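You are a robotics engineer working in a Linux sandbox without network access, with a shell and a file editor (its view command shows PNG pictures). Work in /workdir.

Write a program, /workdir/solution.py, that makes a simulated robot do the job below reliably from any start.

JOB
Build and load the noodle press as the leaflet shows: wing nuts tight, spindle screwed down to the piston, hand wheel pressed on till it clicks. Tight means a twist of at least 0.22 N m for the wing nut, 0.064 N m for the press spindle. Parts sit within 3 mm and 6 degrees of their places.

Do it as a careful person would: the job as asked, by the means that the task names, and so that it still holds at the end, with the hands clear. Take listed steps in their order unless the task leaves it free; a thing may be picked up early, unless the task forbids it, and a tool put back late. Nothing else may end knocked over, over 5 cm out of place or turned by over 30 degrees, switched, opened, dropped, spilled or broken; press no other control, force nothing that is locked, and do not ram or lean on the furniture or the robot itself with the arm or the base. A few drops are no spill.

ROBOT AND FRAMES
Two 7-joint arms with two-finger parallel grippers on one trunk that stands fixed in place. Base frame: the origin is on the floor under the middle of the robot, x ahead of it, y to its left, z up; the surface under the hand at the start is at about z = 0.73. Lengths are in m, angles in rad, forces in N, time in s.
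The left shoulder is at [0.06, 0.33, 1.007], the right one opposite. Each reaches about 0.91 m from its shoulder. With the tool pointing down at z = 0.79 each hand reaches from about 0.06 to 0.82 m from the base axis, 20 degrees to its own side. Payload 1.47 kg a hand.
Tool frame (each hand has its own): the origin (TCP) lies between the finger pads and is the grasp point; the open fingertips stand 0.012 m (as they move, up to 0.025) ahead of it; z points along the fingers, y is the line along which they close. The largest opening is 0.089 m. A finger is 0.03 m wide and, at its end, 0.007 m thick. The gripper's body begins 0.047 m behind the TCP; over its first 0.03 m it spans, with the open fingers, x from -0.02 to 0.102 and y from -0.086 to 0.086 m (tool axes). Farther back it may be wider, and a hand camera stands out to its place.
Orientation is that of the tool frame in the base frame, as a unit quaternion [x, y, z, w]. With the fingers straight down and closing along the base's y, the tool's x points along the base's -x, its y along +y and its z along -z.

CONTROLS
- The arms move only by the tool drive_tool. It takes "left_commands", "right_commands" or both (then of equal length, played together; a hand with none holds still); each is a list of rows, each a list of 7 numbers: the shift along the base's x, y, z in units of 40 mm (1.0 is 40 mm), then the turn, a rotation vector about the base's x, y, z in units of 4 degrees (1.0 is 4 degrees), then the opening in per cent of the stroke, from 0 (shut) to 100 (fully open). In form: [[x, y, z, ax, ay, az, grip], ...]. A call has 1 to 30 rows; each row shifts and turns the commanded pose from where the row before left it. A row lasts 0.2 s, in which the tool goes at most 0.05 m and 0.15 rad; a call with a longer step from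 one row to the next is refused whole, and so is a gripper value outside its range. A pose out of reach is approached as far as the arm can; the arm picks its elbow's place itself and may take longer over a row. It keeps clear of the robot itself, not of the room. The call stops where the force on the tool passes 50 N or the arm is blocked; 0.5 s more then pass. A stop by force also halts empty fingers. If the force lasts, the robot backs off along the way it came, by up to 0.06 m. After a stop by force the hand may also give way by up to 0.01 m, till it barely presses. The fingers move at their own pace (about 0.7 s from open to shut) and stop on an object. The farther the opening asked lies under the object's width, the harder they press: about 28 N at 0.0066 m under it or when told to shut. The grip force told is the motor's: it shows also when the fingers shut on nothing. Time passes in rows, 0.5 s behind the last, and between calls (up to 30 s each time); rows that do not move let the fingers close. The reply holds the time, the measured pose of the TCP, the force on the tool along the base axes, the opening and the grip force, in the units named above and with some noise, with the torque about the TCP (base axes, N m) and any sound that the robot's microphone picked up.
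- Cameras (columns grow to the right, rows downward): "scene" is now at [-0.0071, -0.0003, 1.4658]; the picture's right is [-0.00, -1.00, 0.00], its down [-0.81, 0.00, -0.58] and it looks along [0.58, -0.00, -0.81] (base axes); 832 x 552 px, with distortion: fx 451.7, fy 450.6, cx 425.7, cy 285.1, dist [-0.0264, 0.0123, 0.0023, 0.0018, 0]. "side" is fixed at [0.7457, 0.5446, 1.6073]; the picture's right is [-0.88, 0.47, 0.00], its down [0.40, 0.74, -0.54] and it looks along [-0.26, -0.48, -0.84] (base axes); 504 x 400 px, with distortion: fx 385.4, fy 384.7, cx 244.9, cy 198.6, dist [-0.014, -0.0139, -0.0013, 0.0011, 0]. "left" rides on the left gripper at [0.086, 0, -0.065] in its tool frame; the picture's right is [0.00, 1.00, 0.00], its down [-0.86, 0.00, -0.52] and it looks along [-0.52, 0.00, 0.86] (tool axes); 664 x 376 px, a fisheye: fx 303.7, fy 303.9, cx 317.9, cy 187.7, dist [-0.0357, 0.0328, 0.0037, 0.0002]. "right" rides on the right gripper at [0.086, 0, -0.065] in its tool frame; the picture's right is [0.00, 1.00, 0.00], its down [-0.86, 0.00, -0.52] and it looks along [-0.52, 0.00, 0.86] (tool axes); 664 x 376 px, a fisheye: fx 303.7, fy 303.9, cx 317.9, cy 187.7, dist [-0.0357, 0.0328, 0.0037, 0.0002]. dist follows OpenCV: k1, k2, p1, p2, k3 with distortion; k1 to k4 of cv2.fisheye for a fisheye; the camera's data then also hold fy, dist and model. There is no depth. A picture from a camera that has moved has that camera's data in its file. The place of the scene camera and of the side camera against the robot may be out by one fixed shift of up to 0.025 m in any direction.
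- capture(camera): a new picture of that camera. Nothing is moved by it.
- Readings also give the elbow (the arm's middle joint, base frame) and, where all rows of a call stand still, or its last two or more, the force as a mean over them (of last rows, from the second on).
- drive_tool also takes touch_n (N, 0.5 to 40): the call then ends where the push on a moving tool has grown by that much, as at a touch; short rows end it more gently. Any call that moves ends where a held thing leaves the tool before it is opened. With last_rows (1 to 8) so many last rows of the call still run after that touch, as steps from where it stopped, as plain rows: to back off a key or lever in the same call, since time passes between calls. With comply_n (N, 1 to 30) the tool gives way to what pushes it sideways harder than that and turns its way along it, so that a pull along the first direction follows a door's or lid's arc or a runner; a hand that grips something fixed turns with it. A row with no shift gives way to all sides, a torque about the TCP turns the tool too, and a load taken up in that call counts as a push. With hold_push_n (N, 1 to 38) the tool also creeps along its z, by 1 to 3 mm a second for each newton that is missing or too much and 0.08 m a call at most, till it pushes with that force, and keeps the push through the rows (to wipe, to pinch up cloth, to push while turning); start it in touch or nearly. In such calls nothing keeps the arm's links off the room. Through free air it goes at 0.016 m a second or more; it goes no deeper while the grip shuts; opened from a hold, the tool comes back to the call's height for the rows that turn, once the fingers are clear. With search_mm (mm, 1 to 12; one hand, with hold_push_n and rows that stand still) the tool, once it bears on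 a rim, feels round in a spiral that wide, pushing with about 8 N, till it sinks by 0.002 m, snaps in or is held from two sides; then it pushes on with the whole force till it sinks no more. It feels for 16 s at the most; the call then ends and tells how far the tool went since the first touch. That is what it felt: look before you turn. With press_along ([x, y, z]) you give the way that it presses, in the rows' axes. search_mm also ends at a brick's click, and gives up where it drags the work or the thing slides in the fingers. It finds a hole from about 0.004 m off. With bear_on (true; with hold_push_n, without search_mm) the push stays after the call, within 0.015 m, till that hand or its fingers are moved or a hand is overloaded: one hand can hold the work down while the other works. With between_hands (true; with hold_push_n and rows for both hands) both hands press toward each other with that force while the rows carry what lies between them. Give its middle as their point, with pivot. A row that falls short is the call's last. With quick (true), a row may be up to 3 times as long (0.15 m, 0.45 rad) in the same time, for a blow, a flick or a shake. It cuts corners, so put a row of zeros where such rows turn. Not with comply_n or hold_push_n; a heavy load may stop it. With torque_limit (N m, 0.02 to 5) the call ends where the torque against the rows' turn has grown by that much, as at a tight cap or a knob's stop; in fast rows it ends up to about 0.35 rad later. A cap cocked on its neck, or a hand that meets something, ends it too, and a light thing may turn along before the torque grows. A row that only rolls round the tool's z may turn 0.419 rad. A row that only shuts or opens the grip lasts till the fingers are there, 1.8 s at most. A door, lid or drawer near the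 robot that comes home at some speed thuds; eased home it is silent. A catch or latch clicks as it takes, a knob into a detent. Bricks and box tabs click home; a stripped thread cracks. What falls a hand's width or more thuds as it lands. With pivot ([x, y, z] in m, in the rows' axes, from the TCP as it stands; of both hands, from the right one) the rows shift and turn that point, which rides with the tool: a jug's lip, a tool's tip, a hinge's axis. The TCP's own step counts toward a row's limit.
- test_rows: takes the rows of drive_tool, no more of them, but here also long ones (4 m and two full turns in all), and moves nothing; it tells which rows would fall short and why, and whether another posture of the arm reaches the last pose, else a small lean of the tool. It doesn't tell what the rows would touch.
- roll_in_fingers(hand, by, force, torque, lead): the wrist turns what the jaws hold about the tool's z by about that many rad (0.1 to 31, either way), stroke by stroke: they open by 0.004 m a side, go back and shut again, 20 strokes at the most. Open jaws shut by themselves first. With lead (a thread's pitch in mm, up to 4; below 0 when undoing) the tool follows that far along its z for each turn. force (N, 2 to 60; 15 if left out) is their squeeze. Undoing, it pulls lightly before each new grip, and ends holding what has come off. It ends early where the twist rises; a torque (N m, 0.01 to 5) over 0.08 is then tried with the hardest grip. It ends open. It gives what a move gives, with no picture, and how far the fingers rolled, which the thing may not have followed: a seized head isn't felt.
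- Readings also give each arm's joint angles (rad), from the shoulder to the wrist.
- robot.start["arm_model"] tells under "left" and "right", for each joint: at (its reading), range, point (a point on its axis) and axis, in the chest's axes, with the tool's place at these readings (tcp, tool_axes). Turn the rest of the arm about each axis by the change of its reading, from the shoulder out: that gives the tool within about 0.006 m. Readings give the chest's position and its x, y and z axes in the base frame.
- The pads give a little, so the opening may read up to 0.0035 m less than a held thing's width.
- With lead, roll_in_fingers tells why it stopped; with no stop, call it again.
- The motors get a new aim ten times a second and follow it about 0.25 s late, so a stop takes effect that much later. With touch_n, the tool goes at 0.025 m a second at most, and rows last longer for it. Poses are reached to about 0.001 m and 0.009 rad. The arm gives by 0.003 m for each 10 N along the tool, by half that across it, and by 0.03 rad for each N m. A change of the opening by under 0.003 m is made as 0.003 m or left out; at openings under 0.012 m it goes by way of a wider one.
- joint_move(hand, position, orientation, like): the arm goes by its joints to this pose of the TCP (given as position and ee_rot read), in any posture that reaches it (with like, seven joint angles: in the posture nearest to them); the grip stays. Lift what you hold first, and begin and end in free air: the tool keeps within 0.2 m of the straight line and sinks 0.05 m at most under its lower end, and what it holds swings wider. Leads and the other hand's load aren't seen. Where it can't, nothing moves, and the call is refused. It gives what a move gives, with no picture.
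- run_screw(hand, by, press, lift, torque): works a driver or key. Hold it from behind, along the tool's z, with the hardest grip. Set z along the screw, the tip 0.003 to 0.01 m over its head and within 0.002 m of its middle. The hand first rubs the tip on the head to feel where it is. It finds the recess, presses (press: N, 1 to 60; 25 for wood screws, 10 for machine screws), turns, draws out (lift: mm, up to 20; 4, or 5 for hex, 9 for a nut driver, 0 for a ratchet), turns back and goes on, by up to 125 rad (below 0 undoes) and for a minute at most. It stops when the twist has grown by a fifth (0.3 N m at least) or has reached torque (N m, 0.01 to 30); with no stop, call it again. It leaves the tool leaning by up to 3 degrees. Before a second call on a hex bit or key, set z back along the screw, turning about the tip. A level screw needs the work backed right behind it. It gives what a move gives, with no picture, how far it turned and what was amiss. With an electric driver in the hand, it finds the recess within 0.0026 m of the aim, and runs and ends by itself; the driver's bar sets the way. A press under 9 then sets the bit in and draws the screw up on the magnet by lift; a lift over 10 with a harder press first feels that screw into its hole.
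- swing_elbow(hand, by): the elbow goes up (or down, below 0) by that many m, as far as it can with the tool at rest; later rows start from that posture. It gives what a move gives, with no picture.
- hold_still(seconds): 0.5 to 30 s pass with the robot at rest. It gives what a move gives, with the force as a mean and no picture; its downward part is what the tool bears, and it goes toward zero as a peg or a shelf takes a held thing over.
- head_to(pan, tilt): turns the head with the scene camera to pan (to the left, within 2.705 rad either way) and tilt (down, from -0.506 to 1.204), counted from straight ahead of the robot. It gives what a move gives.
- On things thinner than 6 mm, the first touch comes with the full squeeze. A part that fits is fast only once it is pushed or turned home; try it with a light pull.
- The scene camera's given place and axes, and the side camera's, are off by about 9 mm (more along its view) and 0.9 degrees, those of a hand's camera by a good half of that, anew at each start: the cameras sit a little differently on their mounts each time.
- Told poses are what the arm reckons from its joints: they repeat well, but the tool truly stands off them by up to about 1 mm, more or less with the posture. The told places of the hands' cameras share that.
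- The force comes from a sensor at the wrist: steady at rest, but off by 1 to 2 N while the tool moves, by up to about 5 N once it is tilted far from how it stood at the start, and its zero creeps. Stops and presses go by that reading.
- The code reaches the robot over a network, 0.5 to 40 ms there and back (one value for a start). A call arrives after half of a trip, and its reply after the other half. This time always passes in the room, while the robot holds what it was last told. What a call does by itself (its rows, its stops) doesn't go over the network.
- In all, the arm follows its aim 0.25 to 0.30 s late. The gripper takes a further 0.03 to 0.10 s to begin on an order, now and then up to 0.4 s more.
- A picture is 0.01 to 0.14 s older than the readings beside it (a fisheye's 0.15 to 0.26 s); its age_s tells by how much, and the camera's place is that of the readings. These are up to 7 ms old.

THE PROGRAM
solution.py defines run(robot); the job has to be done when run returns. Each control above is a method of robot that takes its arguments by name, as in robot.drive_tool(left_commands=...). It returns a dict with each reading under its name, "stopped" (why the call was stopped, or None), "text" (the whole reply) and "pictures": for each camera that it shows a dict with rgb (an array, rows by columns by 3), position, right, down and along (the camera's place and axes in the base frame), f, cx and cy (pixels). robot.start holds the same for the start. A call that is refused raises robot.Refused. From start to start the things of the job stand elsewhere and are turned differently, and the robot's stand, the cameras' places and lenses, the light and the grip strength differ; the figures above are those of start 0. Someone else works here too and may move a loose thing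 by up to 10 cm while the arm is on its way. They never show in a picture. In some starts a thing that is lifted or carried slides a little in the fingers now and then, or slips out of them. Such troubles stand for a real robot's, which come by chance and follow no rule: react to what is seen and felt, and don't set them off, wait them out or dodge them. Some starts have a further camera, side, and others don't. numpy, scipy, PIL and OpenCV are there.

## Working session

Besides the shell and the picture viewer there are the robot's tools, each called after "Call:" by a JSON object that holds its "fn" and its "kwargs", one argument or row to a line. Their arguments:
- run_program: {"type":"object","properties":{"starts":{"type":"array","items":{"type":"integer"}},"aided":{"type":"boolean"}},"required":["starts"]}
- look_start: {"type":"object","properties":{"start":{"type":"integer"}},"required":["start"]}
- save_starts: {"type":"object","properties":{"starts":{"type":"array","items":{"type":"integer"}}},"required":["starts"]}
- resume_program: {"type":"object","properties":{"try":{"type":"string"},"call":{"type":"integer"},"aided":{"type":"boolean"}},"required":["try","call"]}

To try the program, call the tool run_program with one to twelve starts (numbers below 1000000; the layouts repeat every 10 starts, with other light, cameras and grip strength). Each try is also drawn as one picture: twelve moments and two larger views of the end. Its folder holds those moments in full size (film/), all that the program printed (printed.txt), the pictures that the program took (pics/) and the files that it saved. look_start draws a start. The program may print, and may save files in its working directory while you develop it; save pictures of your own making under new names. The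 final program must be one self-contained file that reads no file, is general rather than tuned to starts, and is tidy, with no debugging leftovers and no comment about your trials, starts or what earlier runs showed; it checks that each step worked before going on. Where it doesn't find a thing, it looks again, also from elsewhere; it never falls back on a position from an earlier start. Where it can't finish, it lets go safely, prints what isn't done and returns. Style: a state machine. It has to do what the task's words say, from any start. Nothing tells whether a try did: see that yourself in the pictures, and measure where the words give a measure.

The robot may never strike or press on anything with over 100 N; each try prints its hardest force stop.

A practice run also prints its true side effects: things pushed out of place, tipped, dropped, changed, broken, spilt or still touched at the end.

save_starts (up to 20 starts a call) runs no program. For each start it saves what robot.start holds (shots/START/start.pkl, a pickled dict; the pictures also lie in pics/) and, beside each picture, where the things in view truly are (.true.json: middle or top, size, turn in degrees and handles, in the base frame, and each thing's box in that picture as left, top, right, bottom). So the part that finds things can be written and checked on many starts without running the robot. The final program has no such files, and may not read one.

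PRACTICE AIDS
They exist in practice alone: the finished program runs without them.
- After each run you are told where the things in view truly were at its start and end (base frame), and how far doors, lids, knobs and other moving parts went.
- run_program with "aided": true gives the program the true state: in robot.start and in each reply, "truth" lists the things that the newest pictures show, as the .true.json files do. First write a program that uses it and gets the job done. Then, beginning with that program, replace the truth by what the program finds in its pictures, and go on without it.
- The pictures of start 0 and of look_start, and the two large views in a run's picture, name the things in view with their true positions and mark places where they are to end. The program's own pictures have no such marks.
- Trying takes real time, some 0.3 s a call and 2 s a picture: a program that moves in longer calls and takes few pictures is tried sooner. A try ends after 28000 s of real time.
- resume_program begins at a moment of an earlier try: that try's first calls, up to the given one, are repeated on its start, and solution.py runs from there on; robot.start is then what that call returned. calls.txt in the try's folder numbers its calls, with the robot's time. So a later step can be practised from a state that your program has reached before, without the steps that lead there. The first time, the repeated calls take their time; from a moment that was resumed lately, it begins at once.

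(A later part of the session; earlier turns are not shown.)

Call:
{"fn": "run_program", "kwargs": {
  "starts": [80,81,82,83,84,85,86,87,88,89]
}}

```text
start 80: the program ran to its end; ended at 1523 s after 787 calls; force stops 0; side effects: none; picture: runs/042_start80/film.png
truly, at the start (base frame, m): noodle press base middle [0.456, 0.031, 0.818], turned 1.0 degrees; noodle bowl middle [0.58, 0.177, 0.744], turned -83.0 degrees; bamboo sieve middle [0.555, 0.314, 0.749], turned -61.0 degrees; short pillar middle [0.665, 0.088, 0.755], turned -99.0 degrees; long pillar middle [0.428, 0.248, 0.765], turned -55.0 degrees; short pillar middle [0.765, 0.251, 0.755], turned 142.0 degrees; long pillar middle [0.374, 0.172, 0.765], turned 70.0 degrees; ring yoke middle [0.69, -0.053, 0.736], turned -90.0 degrees; press bridge middle [0.768, -0.02, 0.74], turned -90.0 degrees; brass die middle [0.414, -0.338, 0.742], turned 101.0 degrees; copper die middle [0.55, -0.33, 0.742], turned 149.0 degrees; black die middle [0.597, -0.16, 0.742], turned 90.0 degrees; red seal middle [0.717, -0.232, 0.756], turned -87.0 degrees; brass barrel middle [0.637, 0.324, 0.755], turned 178.0 degrees; rice dough middle [0.904, 0.259, 0.754], turned -66.0 degrees; wooden piston middle [0.728, 0.381, 0.742], turned 96.0 degrees
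truly, at the end (base frame, m): noodle press base middle [0.456, 0.031, 0.818], turned 0.0 degrees; noodle bowl middle [0.457, 0.045, 0.758], turned -68.0 degrees; bamboo sieve middle [0.457, 0.045, 0.767], turned -90.0 degrees; short pillar middle [0.362, 0.044, 0.769], turned -171.0 degrees; long pillar middle [0.551, 0.045, 0.841], turned -66.0 degrees; short pillar middle [0.552, 0.045, 0.769], turned 32.0 degrees; long pillar middle [0.361, 0.044, 0.841], turned 64.0 degrees; ring yoke middle [0.457, 0.044, 0.8], turned 0.0 degrees; press bridge middle [0.456, 0.045, 0.886], turned 0.0 degrees; brass die middle [0.456, 0.044, 0.806], turned 146.0 degrees; copper die middle [0.368, -0.002, 0.756], turned -151.0 degrees; black die middle [0.544, 0.0, 0.756], turned 120.0 degrees; brass barrel middle [0.456, 0.044, 0.835], turned 148.0 degrees; rice dough middle [0.456, 0.043, 0.822], turned -17.0 degrees; wooden piston middle [0.455, 0.045, 0.858], turned 81.0 degrees; wing nut middle [0.361, 0.044, 0.898], turned -129.0 degrees
seal: the part has swung in the fingers
bridge: stopped in row 8 (right hand): the held thing left the tool; the commanded pose is now the measured one
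wing nut: the part has swung in the fingers

start 81: the program ran to its end; ended at 1599 s after 736 calls; force stops 0; side effects: none; picture: runs/042_start81/film.png
truly, at the start (base frame, m): noodle press base middle [0.568, -0.02, 0.818], turned -90.0 degrees; noodle bowl middle [0.55, 0.2, 0.744], turned -111.0 degrees; bamboo sieve middle [0.313, 0.135, 0.749], turned -74.0 degrees; short pillar middle [0.393, 0.23, 0.755], turned -13.0 degrees; long pillar middle [0.783, 0.345, 0.765], turned 30.0 degrees; short pillar middle [0.447, 0.07, 0.755], turned 80.0 degrees; long pillar middle [0.725, 0.325, 0.765], turned -58.0 degrees; ring yoke middle [0.691, -0.045, 0.736], turned 98.0 degrees; press bridge middle [0.768, -0.02, 0.74], turned -90.0 degrees; brass die middle [0.425, -0.049, 0.742], turned -71.0 degrees; copper die middle [0.585, -0.307, 0.742], turned -142.0 degrees; black die middle [0.415, -0.155, 0.742], turned -141.0 degrees; red seal middle [0.713, -0.258, 0.756], turned -75.0 degrees; brass barrel middle [0.694, 0.458, 0.755], turned -30.0 degrees; rice dough middle [0.696, 0.115, 0.754], turned 16.0 degrees; wooden piston middle [0.55, 0.334, 0.742], turned 165.0 degrees
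truly, at the end (base frame, m): noodle press base middle [0.568, -0.02, 0.818], turned -90.0 degrees; noodle bowl middle [0.583, -0.02, 0.758], turned -24.0 degrees; bamboo sieve middle [0.582, -0.02, 0.767], turned -105.0 degrees; short pillar middle [0.581, -0.115, 0.769], turned -5.0 degrees; long pillar middle [0.783, 0.345, 0.765], turned 30.0 degrees; short pillar middle [0.581, 0.075, 0.769], turned 61.0 degrees; long pillar middle [0.725, 0.325, 0.765], turned -58.0 degrees; ring yoke middle [0.58, -0.02, 0.8], turned -90.0 degrees; press bridge middle [0.768, -0.02, 0.74], turned -90.0 degrees; brass die middle [0.58, -0.021, 0.806], turned -83.0 degrees; copper die middle [0.536, 0.068, 0.756], turned -172.0 degrees; black die middle [0.536, -0.108, 0.756], turned -50.0 degrees; red seal middle [0.581, -0.022, 0.808], turned 52.0 degrees; brass barrel middle [0.58, -0.021, 0.835], turned -61.0 degrees; rice dough middle [0.58, -0.022, 0.822], turned 7.0 degrees; wooden piston middle [0.55, 0.334, 0.742], turned 165.0 degrees
yoke: the hand met something on its way to the part
dough: the part has left the fingers
dough: the part is no longer where it was
dough: the part is no longer where it was
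dough: the hand met something on its way to the part
dough: the part is not to be seen
dough: the part is no longer where it was
dough: the part is no longer where it was
Not done: dough, piston, long pillar, long pillar, bridge, wing nut, wing nut, spindle, wheel

start 82: the program ran to its end; ended at 1365 s after 700 calls; force stops 0; side effects: none; picture: runs/042_start82/film.png
truly, at the start (base frame, m): noodle press base middle [0.56, -0.063, 0.818], turned -88.0 degrees; noodle bowl middle [0.33, 0.102, 0.744], turned -74.0 degrees; bamboo sieve middle [0.44, 0.366, 0.749], turned -87.0 degrees; short pillar middle [0.584, 0.129, 0.755], turned -59.0 degrees; long pillar middle [0.578, 0.208, 0.765], turned -27.0 degrees; short pillar middle [0.866, 0.302, 0.755], turned 169.0 degrees; long pillar middle [0.489, 0.255, 0.765], turned -165.0 degrees; ring yoke middle [0.689, -0.014, 0.736], turned -88.0 degrees; press bridge middle [0.761, 0.036, 0.74], turned -93.0 degrees; brass die middle [0.413, -0.098, 0.742], turned -148.0 degrees; copper die middle [0.485, -0.362, 0.742], turned -24.0 degrees; black die middle [0.564, -0.278, 0.742], turned 16.0 degrees; red seal middle [0.721, -0.245, 0.756], turned -90.0 degrees; brass barrel middle [0.585, 0.325, 0.755], turned -7.0 degrees; rice dough middle [0.627, 0.385, 0.754], turned 40.0 degrees; wooden piston middle [0.737, 0.341, 0.742], turned -125.0 degrees
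truly, at the end (base frame, m): noodle press base middle [0.559, -0.063, 0.818], turned -88.0 degrees; noodle bowl middle [0.572, -0.065, 0.759], turned -178.0 degrees; bamboo sieve middle [0.571, -0.063, 0.767], turned -130.0 degrees; short pillar middle [0.569, 0.032, 0.769], turned 53.0 degrees; long pillar middle [0.569, 0.032, 0.841], turned -37.0 degrees; short pillar middle [0.575, -0.157, 0.769], turned 158.0 degrees; long pillar middle [0.575, -0.157, 0.841], turned -131.0 degrees; ring yoke middle [0.572, -0.063, 0.8], turned 92.0 degrees; press bridge middle [0.572, -0.063, 0.886], turned -88.0 degrees; brass die middle [0.572, -0.063, 0.806], turned -146.0 degrees; copper die middle [0.524, 0.024, 0.756], turned 37.0 degrees; black die middle [0.53, -0.153, 0.756], turned 47.0 degrees; red seal middle [0.572, -0.064, 0.808], turned -145.0 degrees; brass barrel middle [0.571, -0.063, 0.835], turned -65.0 degrees; rice dough middle [0.572, -0.063, 0.822], turned -3.0 degrees; wooden piston middle [0.571, -0.062, 0.858], turned -163.0 degrees

start 83: the program ran to its end; ended at 1461 s after 739 calls; force stops 0; side effects: none; picture: runs/042_start83/film.png
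truly, at the start (base frame, m): noodle press base middle [0.461, 0.093, 0.818], turned 10.0 degrees; noodle bowl middle [0.414, 0.28, 0.744], turned 59.0 degrees; bamboo sieve middle [0.536, 0.267, 0.749], turned -99.0 degrees; short pillar middle [0.744, 0.477, 0.755], turned 32.0 degrees; long pillar middle [0.83, 0.326, 0.765], turned 124.0 degrees; short pillar middle [0.599, 0.312, 0.755], turned 179.0 degrees; long pillar middle [0.78, 0.364, 0.765], turned -146.0 degrees; ring yoke middle [0.7, -0.008, 0.736], turned -90.0 degrees; press bridge middle [0.768, 0.03, 0.74], turned -90.0 degrees; brass die middle [0.59, -0.067, 0.742], turned 89.0 degrees; copper die middle [0.294, -0.195, 0.742], turned -22.0 degrees; black die middle [0.501, -0.066, 0.742], turned 150.0 degrees; red seal middle [0.718, -0.22, 0.756], turned -87.0 degrees; brass barrel middle [0.651, 0.238, 0.755], turned 66.0 degrees; rice dough middle [0.568, 0.441, 0.754], turned 123.0 degrees; wooden piston middle [0.656, 0.338, 0.742], turned 168.0 degrees
truly, at the end (base frame, m): noodle press base middle [0.461, 0.093, 0.818], turned 10.0 degrees; noodle bowl middle [0.46, 0.107, 0.758], turned 114.0 degrees; bamboo sieve middle [0.46, 0.107, 0.767], turned -119.0 degrees; short pillar middle [0.553, 0.123, 0.769], turned -93.0 degrees; long pillar middle [0.553, 0.123, 0.841], turned 119.0 degrees; short pillar middle [0.366, 0.089, 0.769], turned 13.0 degrees; long pillar middle [0.366, 0.09, 0.841], turned 89.0 degrees; ring yoke middle [0.46, 0.107, 0.8], turned 10.0 degrees; press bridge middle [0.46, 0.106, 0.886], turned -170.0 degrees; brass die middle [0.461, 0.106, 0.806], turned 85.0 degrees; copper die middle [0.381, 0.046, 0.756], turned 123.0 degrees; black die middle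 [0.554, 0.077, 0.756], turned -94.0 degrees; red seal middle [0.461, 0.106, 0.808], turned -49.0 degrees; brass barrel middle [0.461, 0.106, 0.835], turned 45.0 degrees; rice dough middle [0.46, 0.105, 0.822], turned 41.0 degrees; wooden piston middle [0.461, 0.106, 0.858], turned 134.0 degrees
sieve: the part is no longer where it was

start 84: the program ran to its end; ended at 1234 s after 624 calls; force stops 0; side effects: none; picture: runs/042_start84/film.png
truly, at the start (base frame, m): noodle press base middle [0.463, -0.094, 0.818], turned 178.0 degrees; noodle bowl middle [0.393, 0.25, 0.744], turned 4.0 degrees; bamboo sieve middle [0.59, 0.108, 0.749], turned 97.0 degrees; short pillar middle [0.516, 0.051, 0.755], turned -52.0 degrees; long pillar middle [0.574, 0.331, 0.765], turned -109.0 degrees; short pillar middle [0.723, 0.434, 0.755], turned 152.0 degrees; long pillar middle [0.601, 0.197, 0.765], turned 33.0 degrees; ring yoke middle [0.684, -0.071, 0.736], turned -89.0 degrees; press bridge middle [0.768, -0.02, 0.74], turned -90.0 degrees; brass die middle [0.525, -0.265, 0.742], turned 3.0 degrees; copper die middle [0.384, -0.306, 0.742], turned 78.0 degrees; black die middle [0.466, -0.387, 0.742], turned -120.0 degrees; red seal middle [0.721, -0.245, 0.756], turned -90.0 degrees; brass barrel middle [0.374, 0.104, 0.755], turned -31.0 degrees; rice dough middle [0.83, 0.276, 0.754], turned -128.0 degrees; wooden piston middle [0.626, 0.339, 0.742], turned -13.0 degrees
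truly, at the end (base frame, m): noodle press base middle [0.463, -0.094, 0.818], turned 178.0 degrees; noodle bowl middle [0.462, -0.106, 0.758], turned 64.0 degrees; bamboo sieve middle [0.462, -0.106, 0.767], turned 95.0 degrees; short pillar middle [0.557, -0.11, 0.769], turned -71.0 degrees; long pillar middle [0.368, -0.104, 0.841], turned -169.0 degrees; short pillar middle [0.368, -0.104, 0.769], turned 1.0 degrees; long pillar middle [0.557, -0.109, 0.841], turned -16.0 degrees; ring yoke middle [0.463, -0.107, 0.8], turned 178.0 degrees; press bridge middle [0.464, 0.081, 0.746], turned -43.0 degrees; brass die middle [0.463, -0.108, 0.806], turned 18.0 degrees; copper die middle [0.553, -0.064, 0.756], turned -58.0 degrees; black die middle [0.377, -0.059, 0.756], turned -92.0 degrees; red seal middle [0.462, -0.108, 0.808], turned -163.0 degrees; brass barrel middle [0.462, -0.108, 0.835], turned -63.0 degrees; rice dough middle [0.463, -0.107, 0.822], turned -143.0 degrees; wooden piston middle [0.462, -0.109, 0.858], turned 46.0 degrees
yoke: the part is no longer where it was
piston: stopped in row 13 (left hand): the held thing left the tool; the commanded pose is now the measured one
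piston: the part is not seen where it was left
bridge: stopped in row 8 (right hand): the held thing left the tool; the commanded pose is now the measured one
bridge: stopped in row 5 (right hand): the held thing left the tool; the commanded pose is now the measured one
bridge: the part is no longer where it was
bridge: the part is no longer where it was
bridge: the part is no longer where it was
bridge: the part is no longer where it was
Not done: bridge, wing nut, wing nut, spindle, wheel

start 85: the program ran to its end; ended at 1420 s after 726 calls; force stops 0; side effects: none; picture: runs/042_start85/film.png
truly, at the start (base frame, m): noodle press base middle [0.438, -0.114, 0.818], turned -6.0 degrees; noodle bowl middle [0.376, 0.27, 0.744], turned -34.0 degrees; bamboo sieve middle [0.516, 0.209, 0.749], turned -165.0 degrees; short pillar middle [0.557, -0.005, 0.755], turned -72.0 degrees; long pillar middle [0.647, 0.262, 0.765], turned 83.0 degrees; short pillar middle [0.573, 0.139, 0.755], turned 83.0 degrees; long pillar middle [0.619, 0.396, 0.765], turned 165.0 degrees; ring yoke middle [0.688, 0.019, 0.736], turned -90.0 degrees; press bridge middle [0.767, 0.022, 0.74], turned -91.0 degrees; brass die middle [0.531, -0.238, 0.742], turned -93.0 degrees; copper die middle [0.507, -0.314, 0.742], turned -90.0 degrees; black die middle [0.622, -0.178, 0.742], turned -10.0 degrees; red seal middle [0.806, -0.195, 0.756], turned -118.0 degrees; brass barrel middle [0.736, 0.462, 0.755], turned -92.0 degrees; rice dough middle [0.764, 0.221, 0.754], turned -92.0 degrees; wooden piston middle [0.569, 0.3, 0.742], turned -116.0 degrees
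truly, at the end (base frame, m): noodle press base middle [0.438, -0.114, 0.818], turned -6.0 degrees; noodle bowl middle [0.44, -0.1, 0.758], turned -55.0 degrees; bamboo sieve middle [0.439, -0.1, 0.767], turned 159.0 degrees; short pillar middle [0.345, -0.091, 0.769], turned -115.0 degrees; long pillar middle [0.345, -0.091, 0.841], turned 28.0 degrees; short pillar middle [0.534, -0.11, 0.769], turned -29.0 degrees; long pillar middle [0.534, -0.111, 0.841], turned 99.0 degrees; ring yoke middle [0.44, -0.101, 0.8], turned 174.0 degrees; press bridge middle [0.439, -0.101, 0.886], turned 174.0 degrees; brass die middle [0.44, -0.102, 0.806], turned -126.0 degrees; copper die middle [0.348, -0.138, 0.756], turned -21.0 degrees; black die middle [0.522, -0.154, 0.756], turned 14.0 degrees; red seal middle [0.44, -0.103, 0.808], turned -57.0 degrees; brass barrel middle [0.44, -0.102, 0.835], turned -158.0 degrees; rice dough middle [0.44, -0.102, 0.822], turned -114.0 degrees; wooden piston middle [0.44, -0.102, 0.858], turned -172.0 degrees
brass die: the hand met something on its way to the part

start 86: the program ran to its end; ended at 1627 s after 809 calls; force stops 0; side effects: none; picture: runs/042_start86/film.png
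truly, at the start (base frame, m): noodle press base middle [0.574, -0.014, 0.818], turned -89.0 degrees; noodle bowl middle [0.543, 0.194, 0.744], turned -99.0 degrees; bamboo sieve middle [0.533, 0.363, 0.749], turned 121.0 degrees; short pillar middle [0.415, 0.07, 0.755], turned -9.0 degrees; long pillar middle [0.805, 0.262, 0.765], turned -155.0 degrees; short pillar middle [0.659, 0.214, 0.755], turned 32.0 degrees; long pillar middle [0.361, 0.121, 0.765], turned 123.0 degrees; ring yoke middle [0.689, -0.029, 0.736], turned -90.0 degrees; press bridge middle [0.768, -0.02, 0.74], turned -90.0 degrees; brass die middle [0.437, -0.353, 0.742], turned 84.0 degrees; copper die middle [0.36, -0.264, 0.742], turned 33.0 degrees; black die middle [0.377, -0.159, 0.742], turned 123.0 degrees; red seal middle [0.732, -0.243, 0.756], turned -101.0 degrees; brass barrel middle [0.634, 0.31, 0.755], turned -114.0 degrees; rice dough middle [0.652, 0.152, 0.754], turned -96.0 degrees; wooden piston middle [0.746, 0.172, 0.742], turned -6.0 degrees
truly, at the end (base frame, m): noodle press base middle [0.574, -0.014, 0.818], turned -89.0 degrees; noodle bowl middle [0.586, -0.013, 0.758], turned -4.0 degrees; bamboo sieve middle [0.586, -0.013, 0.767], turned 92.0 degrees; short pillar middle [0.589, -0.109, 0.769], turned -133.0 degrees; long pillar middle [0.589, -0.108, 0.841], turned 132.0 degrees; short pillar middle [0.584, 0.082, 0.769], turned 110.0 degrees; long pillar middle [0.585, 0.081, 0.841], turned 113.0 degrees; ring yoke middle [0.587, -0.014, 0.8], turned -89.0 degrees; press bridge middle [0.587, -0.013, 0.886], turned 91.0 degrees; brass die middle [0.586, -0.014, 0.806], turned 115.0 degrees; copper die middle [0.54, 0.073, 0.756], turned 80.0 degrees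; black die middle [0.543, -0.103, 0.756], turned -146.0 degrees; red seal middle [0.586, -0.015, 0.808], turned -132.0 degrees; brass barrel middle [0.586, -0.014, 0.835], turned -143.0 degrees; rice dough middle [0.586, -0.015, 0.822], turned -113.0 degrees; wooden piston middle [0.586, -0.014, 0.858], turned -11.0 degrees
yoke: the part is no longer where it was
bridge: stopped in row 26 (right hand): the held thing left the tool; the commanded pose is now the measured one

start 87: the program ran to its end; ended at 1419 s after 722 calls; force stops 0; side effects: none; picture: runs/042_start87/film.png
truly, at the start (base frame, m): noodle press base middle [0.551, 0.048, 0.818], turned -85.0 degrees; noodle bowl middle [0.445, 0.281, 0.744], turned -176.0 degrees; bamboo sieve middle [0.581, 0.412, 0.749], turned 83.0 degrees; short pillar middle [0.677, 0.478, 0.755], turned -28.0 degrees; long pillar middle [0.413, 0.054, 0.765], turned 80.0 degrees; short pillar middle [0.802, 0.317, 0.755], turned -62.0 degrees; long pillar middle [0.511, 0.411, 0.765], turned -160.0 degrees; ring yoke middle [0.688, 0.058, 0.736], turned -91.0 degrees; press bridge middle [0.763, 0.032, 0.74], turned -91.0 degrees; brass die middle [0.518, -0.262, 0.742], turned 90.0 degrees; copper die middle [0.774, -0.369, 0.742], turned -96.0 degrees; black die middle [0.388, -0.11, 0.742], turned -53.0 degrees; red seal middle [0.726, -0.191, 0.756], turned -93.0 degrees; brass barrel middle [0.679, 0.268, 0.755], turned 56.0 degrees; rice dough middle [0.747, 0.267, 0.754], turned 78.0 degrees; wooden piston middle [0.739, 0.43, 0.742], turned 169.0 degrees
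truly, at the end (base frame, m): noodle press base middle [0.551, 0.048, 0.818], turned -85.0 degrees; noodle bowl middle [0.563, 0.049, 0.758], turned -81.0 degrees; bamboo sieve middle [0.563, 0.049, 0.767], turned 43.0 degrees; short pillar middle [0.572, -0.046, 0.769], turned -79.0 degrees; long pillar middle [0.556, 0.144, 0.841], turned 99.0 degrees; short pillar middle [0.556, 0.144, 0.769], turned -116.0 degrees; long pillar middle [0.571, -0.045, 0.841], turned 138.0 degrees; ring yoke middle [0.564, 0.05, 0.8], turned 95.0 degrees; press bridge middle [0.564, 0.05, 0.886], turned -86.0 degrees; brass die middle [0.563, 0.05, 0.806], turned 113.0 degrees; copper die middle [0.512, 0.134, 0.756], turned 30.0 degrees; black die middle [0.526, -0.042, 0.756], turned -137.0 degrees; red seal middle [0.564, 0.049, 0.808], turned -67.0 degrees; brass barrel middle [0.563, 0.05, 0.835], turned 30.0 degrees; rice dough middle [0.564, 0.05, 0.822], turned 24.0 degrees; wooden piston middle [0.563, 0.05, 0.858], turned 113.0 degrees

start 88: the program ran to its end; ended at 1521 s after 774 calls; force stops 0; side effects: none; picture: runs/042_start88/film.png
truly, at the start (base frame, m): noodle press base middle [0.519, -0.115, 0.818], turned -90.0 degrees; noodle bowl middle [0.754, 0.315, 0.744], turned -147.0 degrees; bamboo sieve middle [0.607, 0.205, 0.749], turned -129.0 degrees; short pillar middle [0.396, 0.113, 0.755], turned 63.0 degrees; long pillar middle [0.422, -0.017, 0.765], turned -105.0 degrees; short pillar middle [0.73, 0.217, 0.755], turned 41.0 degrees; long pillar middle [0.461, 0.145, 0.765], turned -150.0 degrees; ring yoke middle [0.668, -0.066, 0.736], turned -96.0 degrees; press bridge middle [0.768, -0.12, 0.74], turned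 -90.0 degrees; brass die middle [0.381, -0.416, 0.742], turned -147.0 degrees; copper die middle [0.624, -0.37, 0.742], turned -111.0 degrees; black die middle [0.38, -0.284, 0.742], turned -61.0 degrees; red seal middle [0.721, -0.345, 0.756], turned -90.0 degrees; brass barrel middle [0.697, 0.141, 0.755], turned -159.0 degrees; rice dough middle [0.575, 0.117, 0.754], turned -26.0 degrees; wooden piston middle [0.333, 0.166, 0.742], turned 52.0 degrees
truly, at the end (base frame, m): noodle press base middle [0.519, -0.115, 0.818], turned -90.0 degrees; noodle bowl middle [0.53, -0.114, 0.758], turned 136.0 degrees; bamboo sieve middle [0.53, -0.114, 0.767], turned -159.0 degrees; short pillar middle [0.531, -0.021, 0.769], turned -110.0 degrees; long pillar middle [0.531, -0.02, 0.841], turned -110.0 degrees; short pillar middle [0.532, -0.21, 0.769], turned 67.0 degrees; long pillar middle [0.532, -0.21, 0.841], turned -178.0 degrees; ring yoke middle [0.531, -0.116, 0.8], turned -90.0 degrees; press bridge middle [0.532, -0.115, 0.886], turned -90.0 degrees; brass die middle [0.531, -0.116, 0.806], turned 36.0 degrees; copper die middle [0.486, -0.028, 0.756], turned -141.0 degrees; black die middle [0.487, -0.204, 0.756], turned -31.0 degrees; red seal middle [0.531, -0.117, 0.808], turned 41.0 degrees; brass barrel middle [0.531, -0.115, 0.835], turned 171.0 degrees; rice dough middle [0.532, -0.116, 0.822], turned -41.0 degrees; wooden piston middle [0.531, -0.114, 0.858], turned 16.0 degrees
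bridge: stopped in row 19 (right hand): the held thing left the tool; the commanded pose is now the measured one
wing nut: stopped in row 10 (right hand): the held thing left the tool; the commanded pose is now the measured one

start 89: the program ran to its end; ended at 1391 s after 707 calls; force stops 0; side effects: none; picture: runs/042_start89/film.png
truly, at the start (base frame, m): noodle press base middle [0.568, -0.02, 0.818], turned -90.0 degrees; noodle bowl middle [0.378, 0.286, 0.744], turned 107.0 degrees; bamboo sieve middle [0.779, 0.362, 0.749], turned -104.0 degrees; short pillar middle [0.479, 0.203, 0.755], turned -131.0 degrees; long pillar middle [0.509, 0.315, 0.765], turned 85.0 degrees; short pillar middle [0.609, 0.367, 0.755], turned -19.0 degrees; long pillar middle [0.584, 0.217, 0.765], turned 164.0 degrees; ring yoke middle [0.692, -0.029, 0.736], turned -93.0 degrees; press bridge middle [0.763, -0.023, 0.74], turned -88.0 degrees; brass die middle [0.469, -0.237, 0.742], turned -79.0 degrees; copper die middle [0.383, -0.208, 0.742], turned 80.0 degrees; black die middle [0.408, -0.326, 0.742], turned -164.0 degrees; red seal middle [0.732, -0.232, 0.756], turned -84.0 degrees; brass barrel middle [0.61, 0.283, 0.755], turned -163.0 degrees; rice dough middle [0.7, 0.122, 0.754], turned -136.0 degrees; wooden piston middle [0.4, 0.077, 0.742], turned 6.0 degrees
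truly, at the end (base frame, m): noodle press base middle [0.568, -0.02, 0.818], turned -90.0 degrees; noodle bowl middle [0.582, -0.02, 0.758], turned -118.0 degrees; bamboo sieve middle [0.58, -0.018, 0.767], turned -164.0 degrees; short pillar middle [0.581, 0.075, 0.769], turned -170.0 degrees; long pillar middle [0.581, -0.115, 0.841], turned -5.0 degrees; short pillar middle [0.581, -0.115, 0.769], turned 31.0 degrees; long pillar middle [0.581, 0.076, 0.841], turned 150.0 degrees; ring yoke middle [0.581, -0.021, 0.8], turned 90.0 degrees; press bridge middle [0.581, -0.019, 0.886], turned -90.0 degrees; brass die middle [0.581, -0.021, 0.806], turned -65.0 degrees; copper die middle [0.535, 0.069, 0.756], turned 126.0 degrees; black die middle [0.536, -0.108, 0.756], turned 135.0 degrees; red seal middle [0.581, -0.022, 0.808], turned -130.0 degrees; brass barrel middle [0.581, -0.021, 0.835], turned 137.0 degrees; rice dough middle [0.58, -0.021, 0.822], turned -156.0 degrees; wooden piston middle [0.582, -0.021, 0.858], turned 3.0 degrees
dough: the fingers did not shut on the part
```

```bash
cd /workdir; ls runs/042_start81/pics | grep png | wc -l; ls runs/042_start81/pics | grep png | sed -n 60,200p | tr '\n' ' '; cat mont.py
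```

```text
271
209_right.png 213_right.png 217_right.png 219_right.png 222_right.png 230_left.png 232_left.png 234_left.png 236_left.png 239_left.png 241_left.png 246_right.png 254_right.png 256_right.png 258_right.png 260_right.png 262_right.png 264_right.png 269_right.png 273_right.png 276_right.png 280_right.png 282_right.png 284_right.png 286_right.png 295_right.png 298_right.png 303_right.png 305_right.png 308_right.png 310_right.png 315_right.png 318_right.png 323_right.png 327_right.png 330_right.png 332_right.png 345_right.png 349_left.png 353_left.png 357_left.png 360_left.png 362_left.png 367_left.png 370_left.png 375_left.png 377_left.png 380_left.png 382_left.png 389_right.png 391_right.png 393_right.png 396_right.png 398_right.png 400_right.png 407_left.png 409_left.png 411_left.png 413_left.png 415_left.png 417_left.png 419_left.png 421_left.png 423_left.png 425_left.png 431_right.png 433_right.png 435_right.png 437_right.png 439_right.png 441_right.png 443_right.png 445_right.png 447_right.png 449_right.png 453_right.png 457_right.png 463_right.png 465_right.png 467_right.png 469_right.png 471_right.png 473_right.png 478_left.png 480_left.png 482_left.png 484_left.png 486_left.png 488_left.png 490_left.png 492_left.png 494_left.png 496_left.png 501_right.png 503_right.png 505_right.png 507_right.png 509_right.png 511_right.png 513_right.png 515_right.png 517_right.png 519_right.png 524_right.png 528_right.png 534_right.png 536_right.png 538_right.png 540_right.png 542_right.png 544_right.png 548_right.png 555_right.png 557_right.png 559_right.png 561_right.png 563_right.png 565_right.png 570_left.png 572_left.png 574_left.png 576_left.png 578_left.png 580_left.png 582_left.png 584_left.png 586_left.png 588_left.png 593_right.png 595_right.png 597_right.png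 599_right.png 601_right.png 603_right.png 605_right.png 608_right.png 610_right.png 612_right.png 617_left.png 619_left.png 621_left.png import sys
from PIL import Image, ImageDraw
out=sys.argv[1]; cols=int(sys.argv[2]); sc=float(sys.argv[3]); fs=sys.argv[4:]
ims=[Image.open(f).convert('RGB') for f in fs]
ims=[i.resize((int(i.width*sc),int(i.height*sc)),Image.LANCZOS) for i in ims]
w=max(i.width for i in ims);h=max(i.height for i in ims)
W=Image.new('RGB',(w*cols,h*((len(ims)+cols-1)//cols)))
for k,i in enumerate(ims):
    ImageDraw.Draw(i).text((3,3),fs[k].split('/')[-1],fill=(255,0,255))
    W.paste(i,((k%cols)*w,(k//cols)*h))
W.save(out)
```

View /workdir/runs/042_start81/film.png

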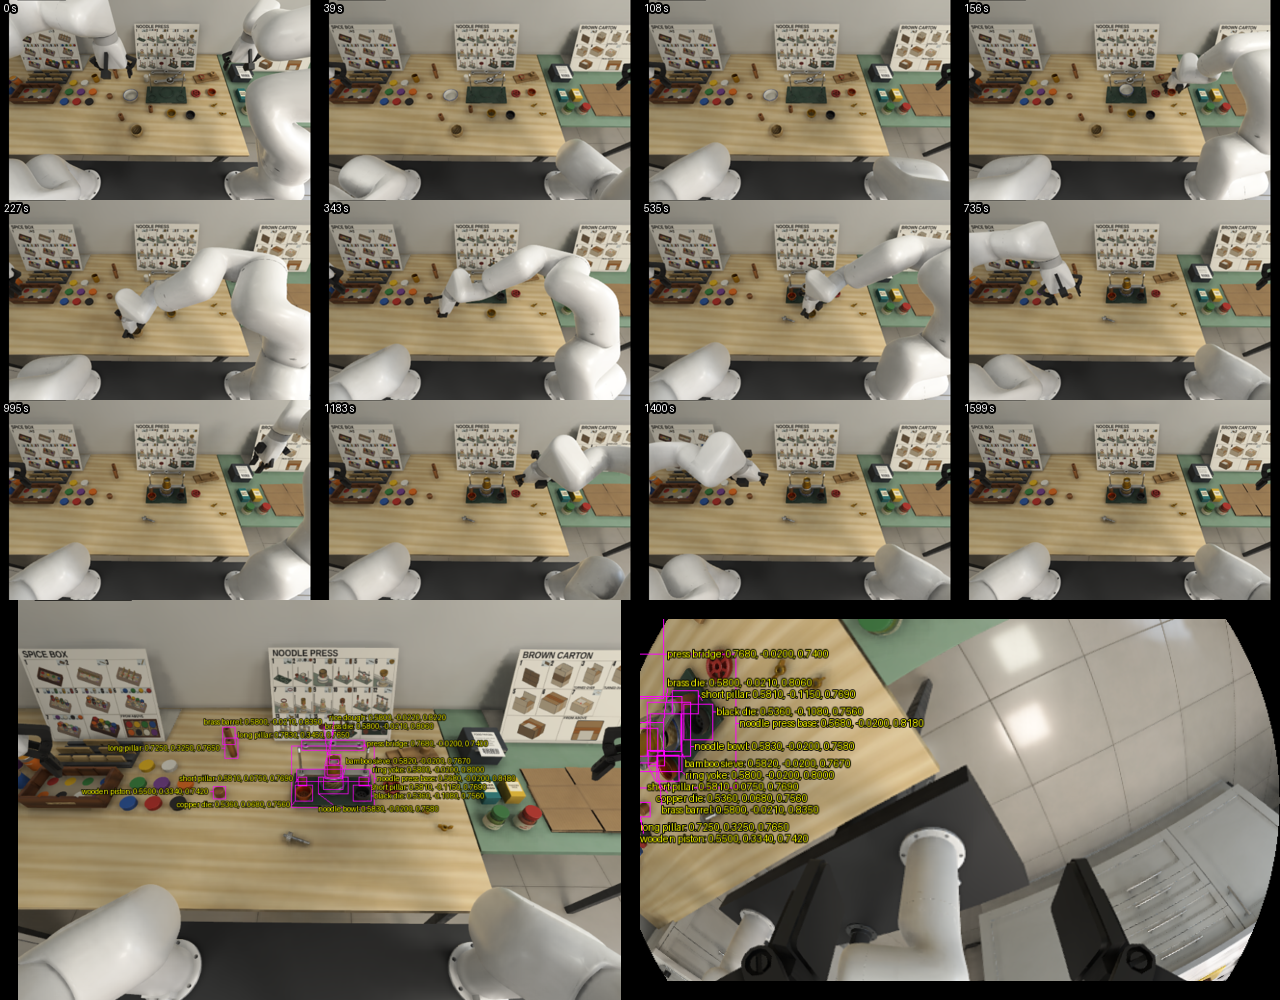

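```bash
cd /workdir && P=runs/042_start81/pics; python3 mont.py tmp/a.png 3 0.9 $P/349_left.png $P/353_left.png $P/357_left.png $P/360_left.png $P/362_left.png $P/367_left.png $P/370_left.png $P/375_left.png $P/377_left.png $P/380_left.png $P/382_left.png $P/389_right.png; sed -n 345,400p runs/042_start81/calls.txt | tr '\n' ';'
```

```text
345 683.2 s drive_tool;346 687.4 s drive_tool;347 687.4 s capture;348 690.0 s drive_tool;349 690.0 s capture;350 692.6 s drive_tool;351 692.6 s capture;352 695.2 s drive_tool;353 695.2 s capture;354 697.9 s drive_tool;355 697.9 s capture;356 700.5 s drive_tool;357 700.5 s capture;358 722.8 s drive_tool;359 724.7 s drive_tool;360 728.4 s joint_move;361 735.0 s drive_tool;362 735.7 s drive_tool;363 735.8 s capture;364 738.1 s drive_tool;365 738.1 s capture;366 740.6 s drive_tool;367 740.6 s capture;368 743.2 s drive_tool;369 743.2 s capture;370 746.6 s drive_tool;371 746.6 s capture;372 750.2 s drive_tool;373 750.2 s capture;374 753.4 s drive_tool;375 753.4 s capture;376 756.4 s drive_tool;377 756.4 s capture;378 760.4 s drive_tool;379 760.4 s capture;380 762.4 s drive_tool;381 762.4 s capture;382 766.3 s drive_tool;383 767.9 s joint_move;384 774.5 s drive_tool;385 775.2 s drive_tool;386 775.2 s capture;387 778.0 s drive_tool;388 778.0 s capture;389 780.4 s drive_tool;390 780.4 s capture;391 782.8 s drive_tool;392 782.8 s capture;393 785.8 s drive_tool;394 785.8 s capture;395 789.8 s drive_tool;396 789.8 s capture;397 792.6 s drive_tool;398 792.6 s capture;399 795.4 s drive_tool;400 795.4 s capture;
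```

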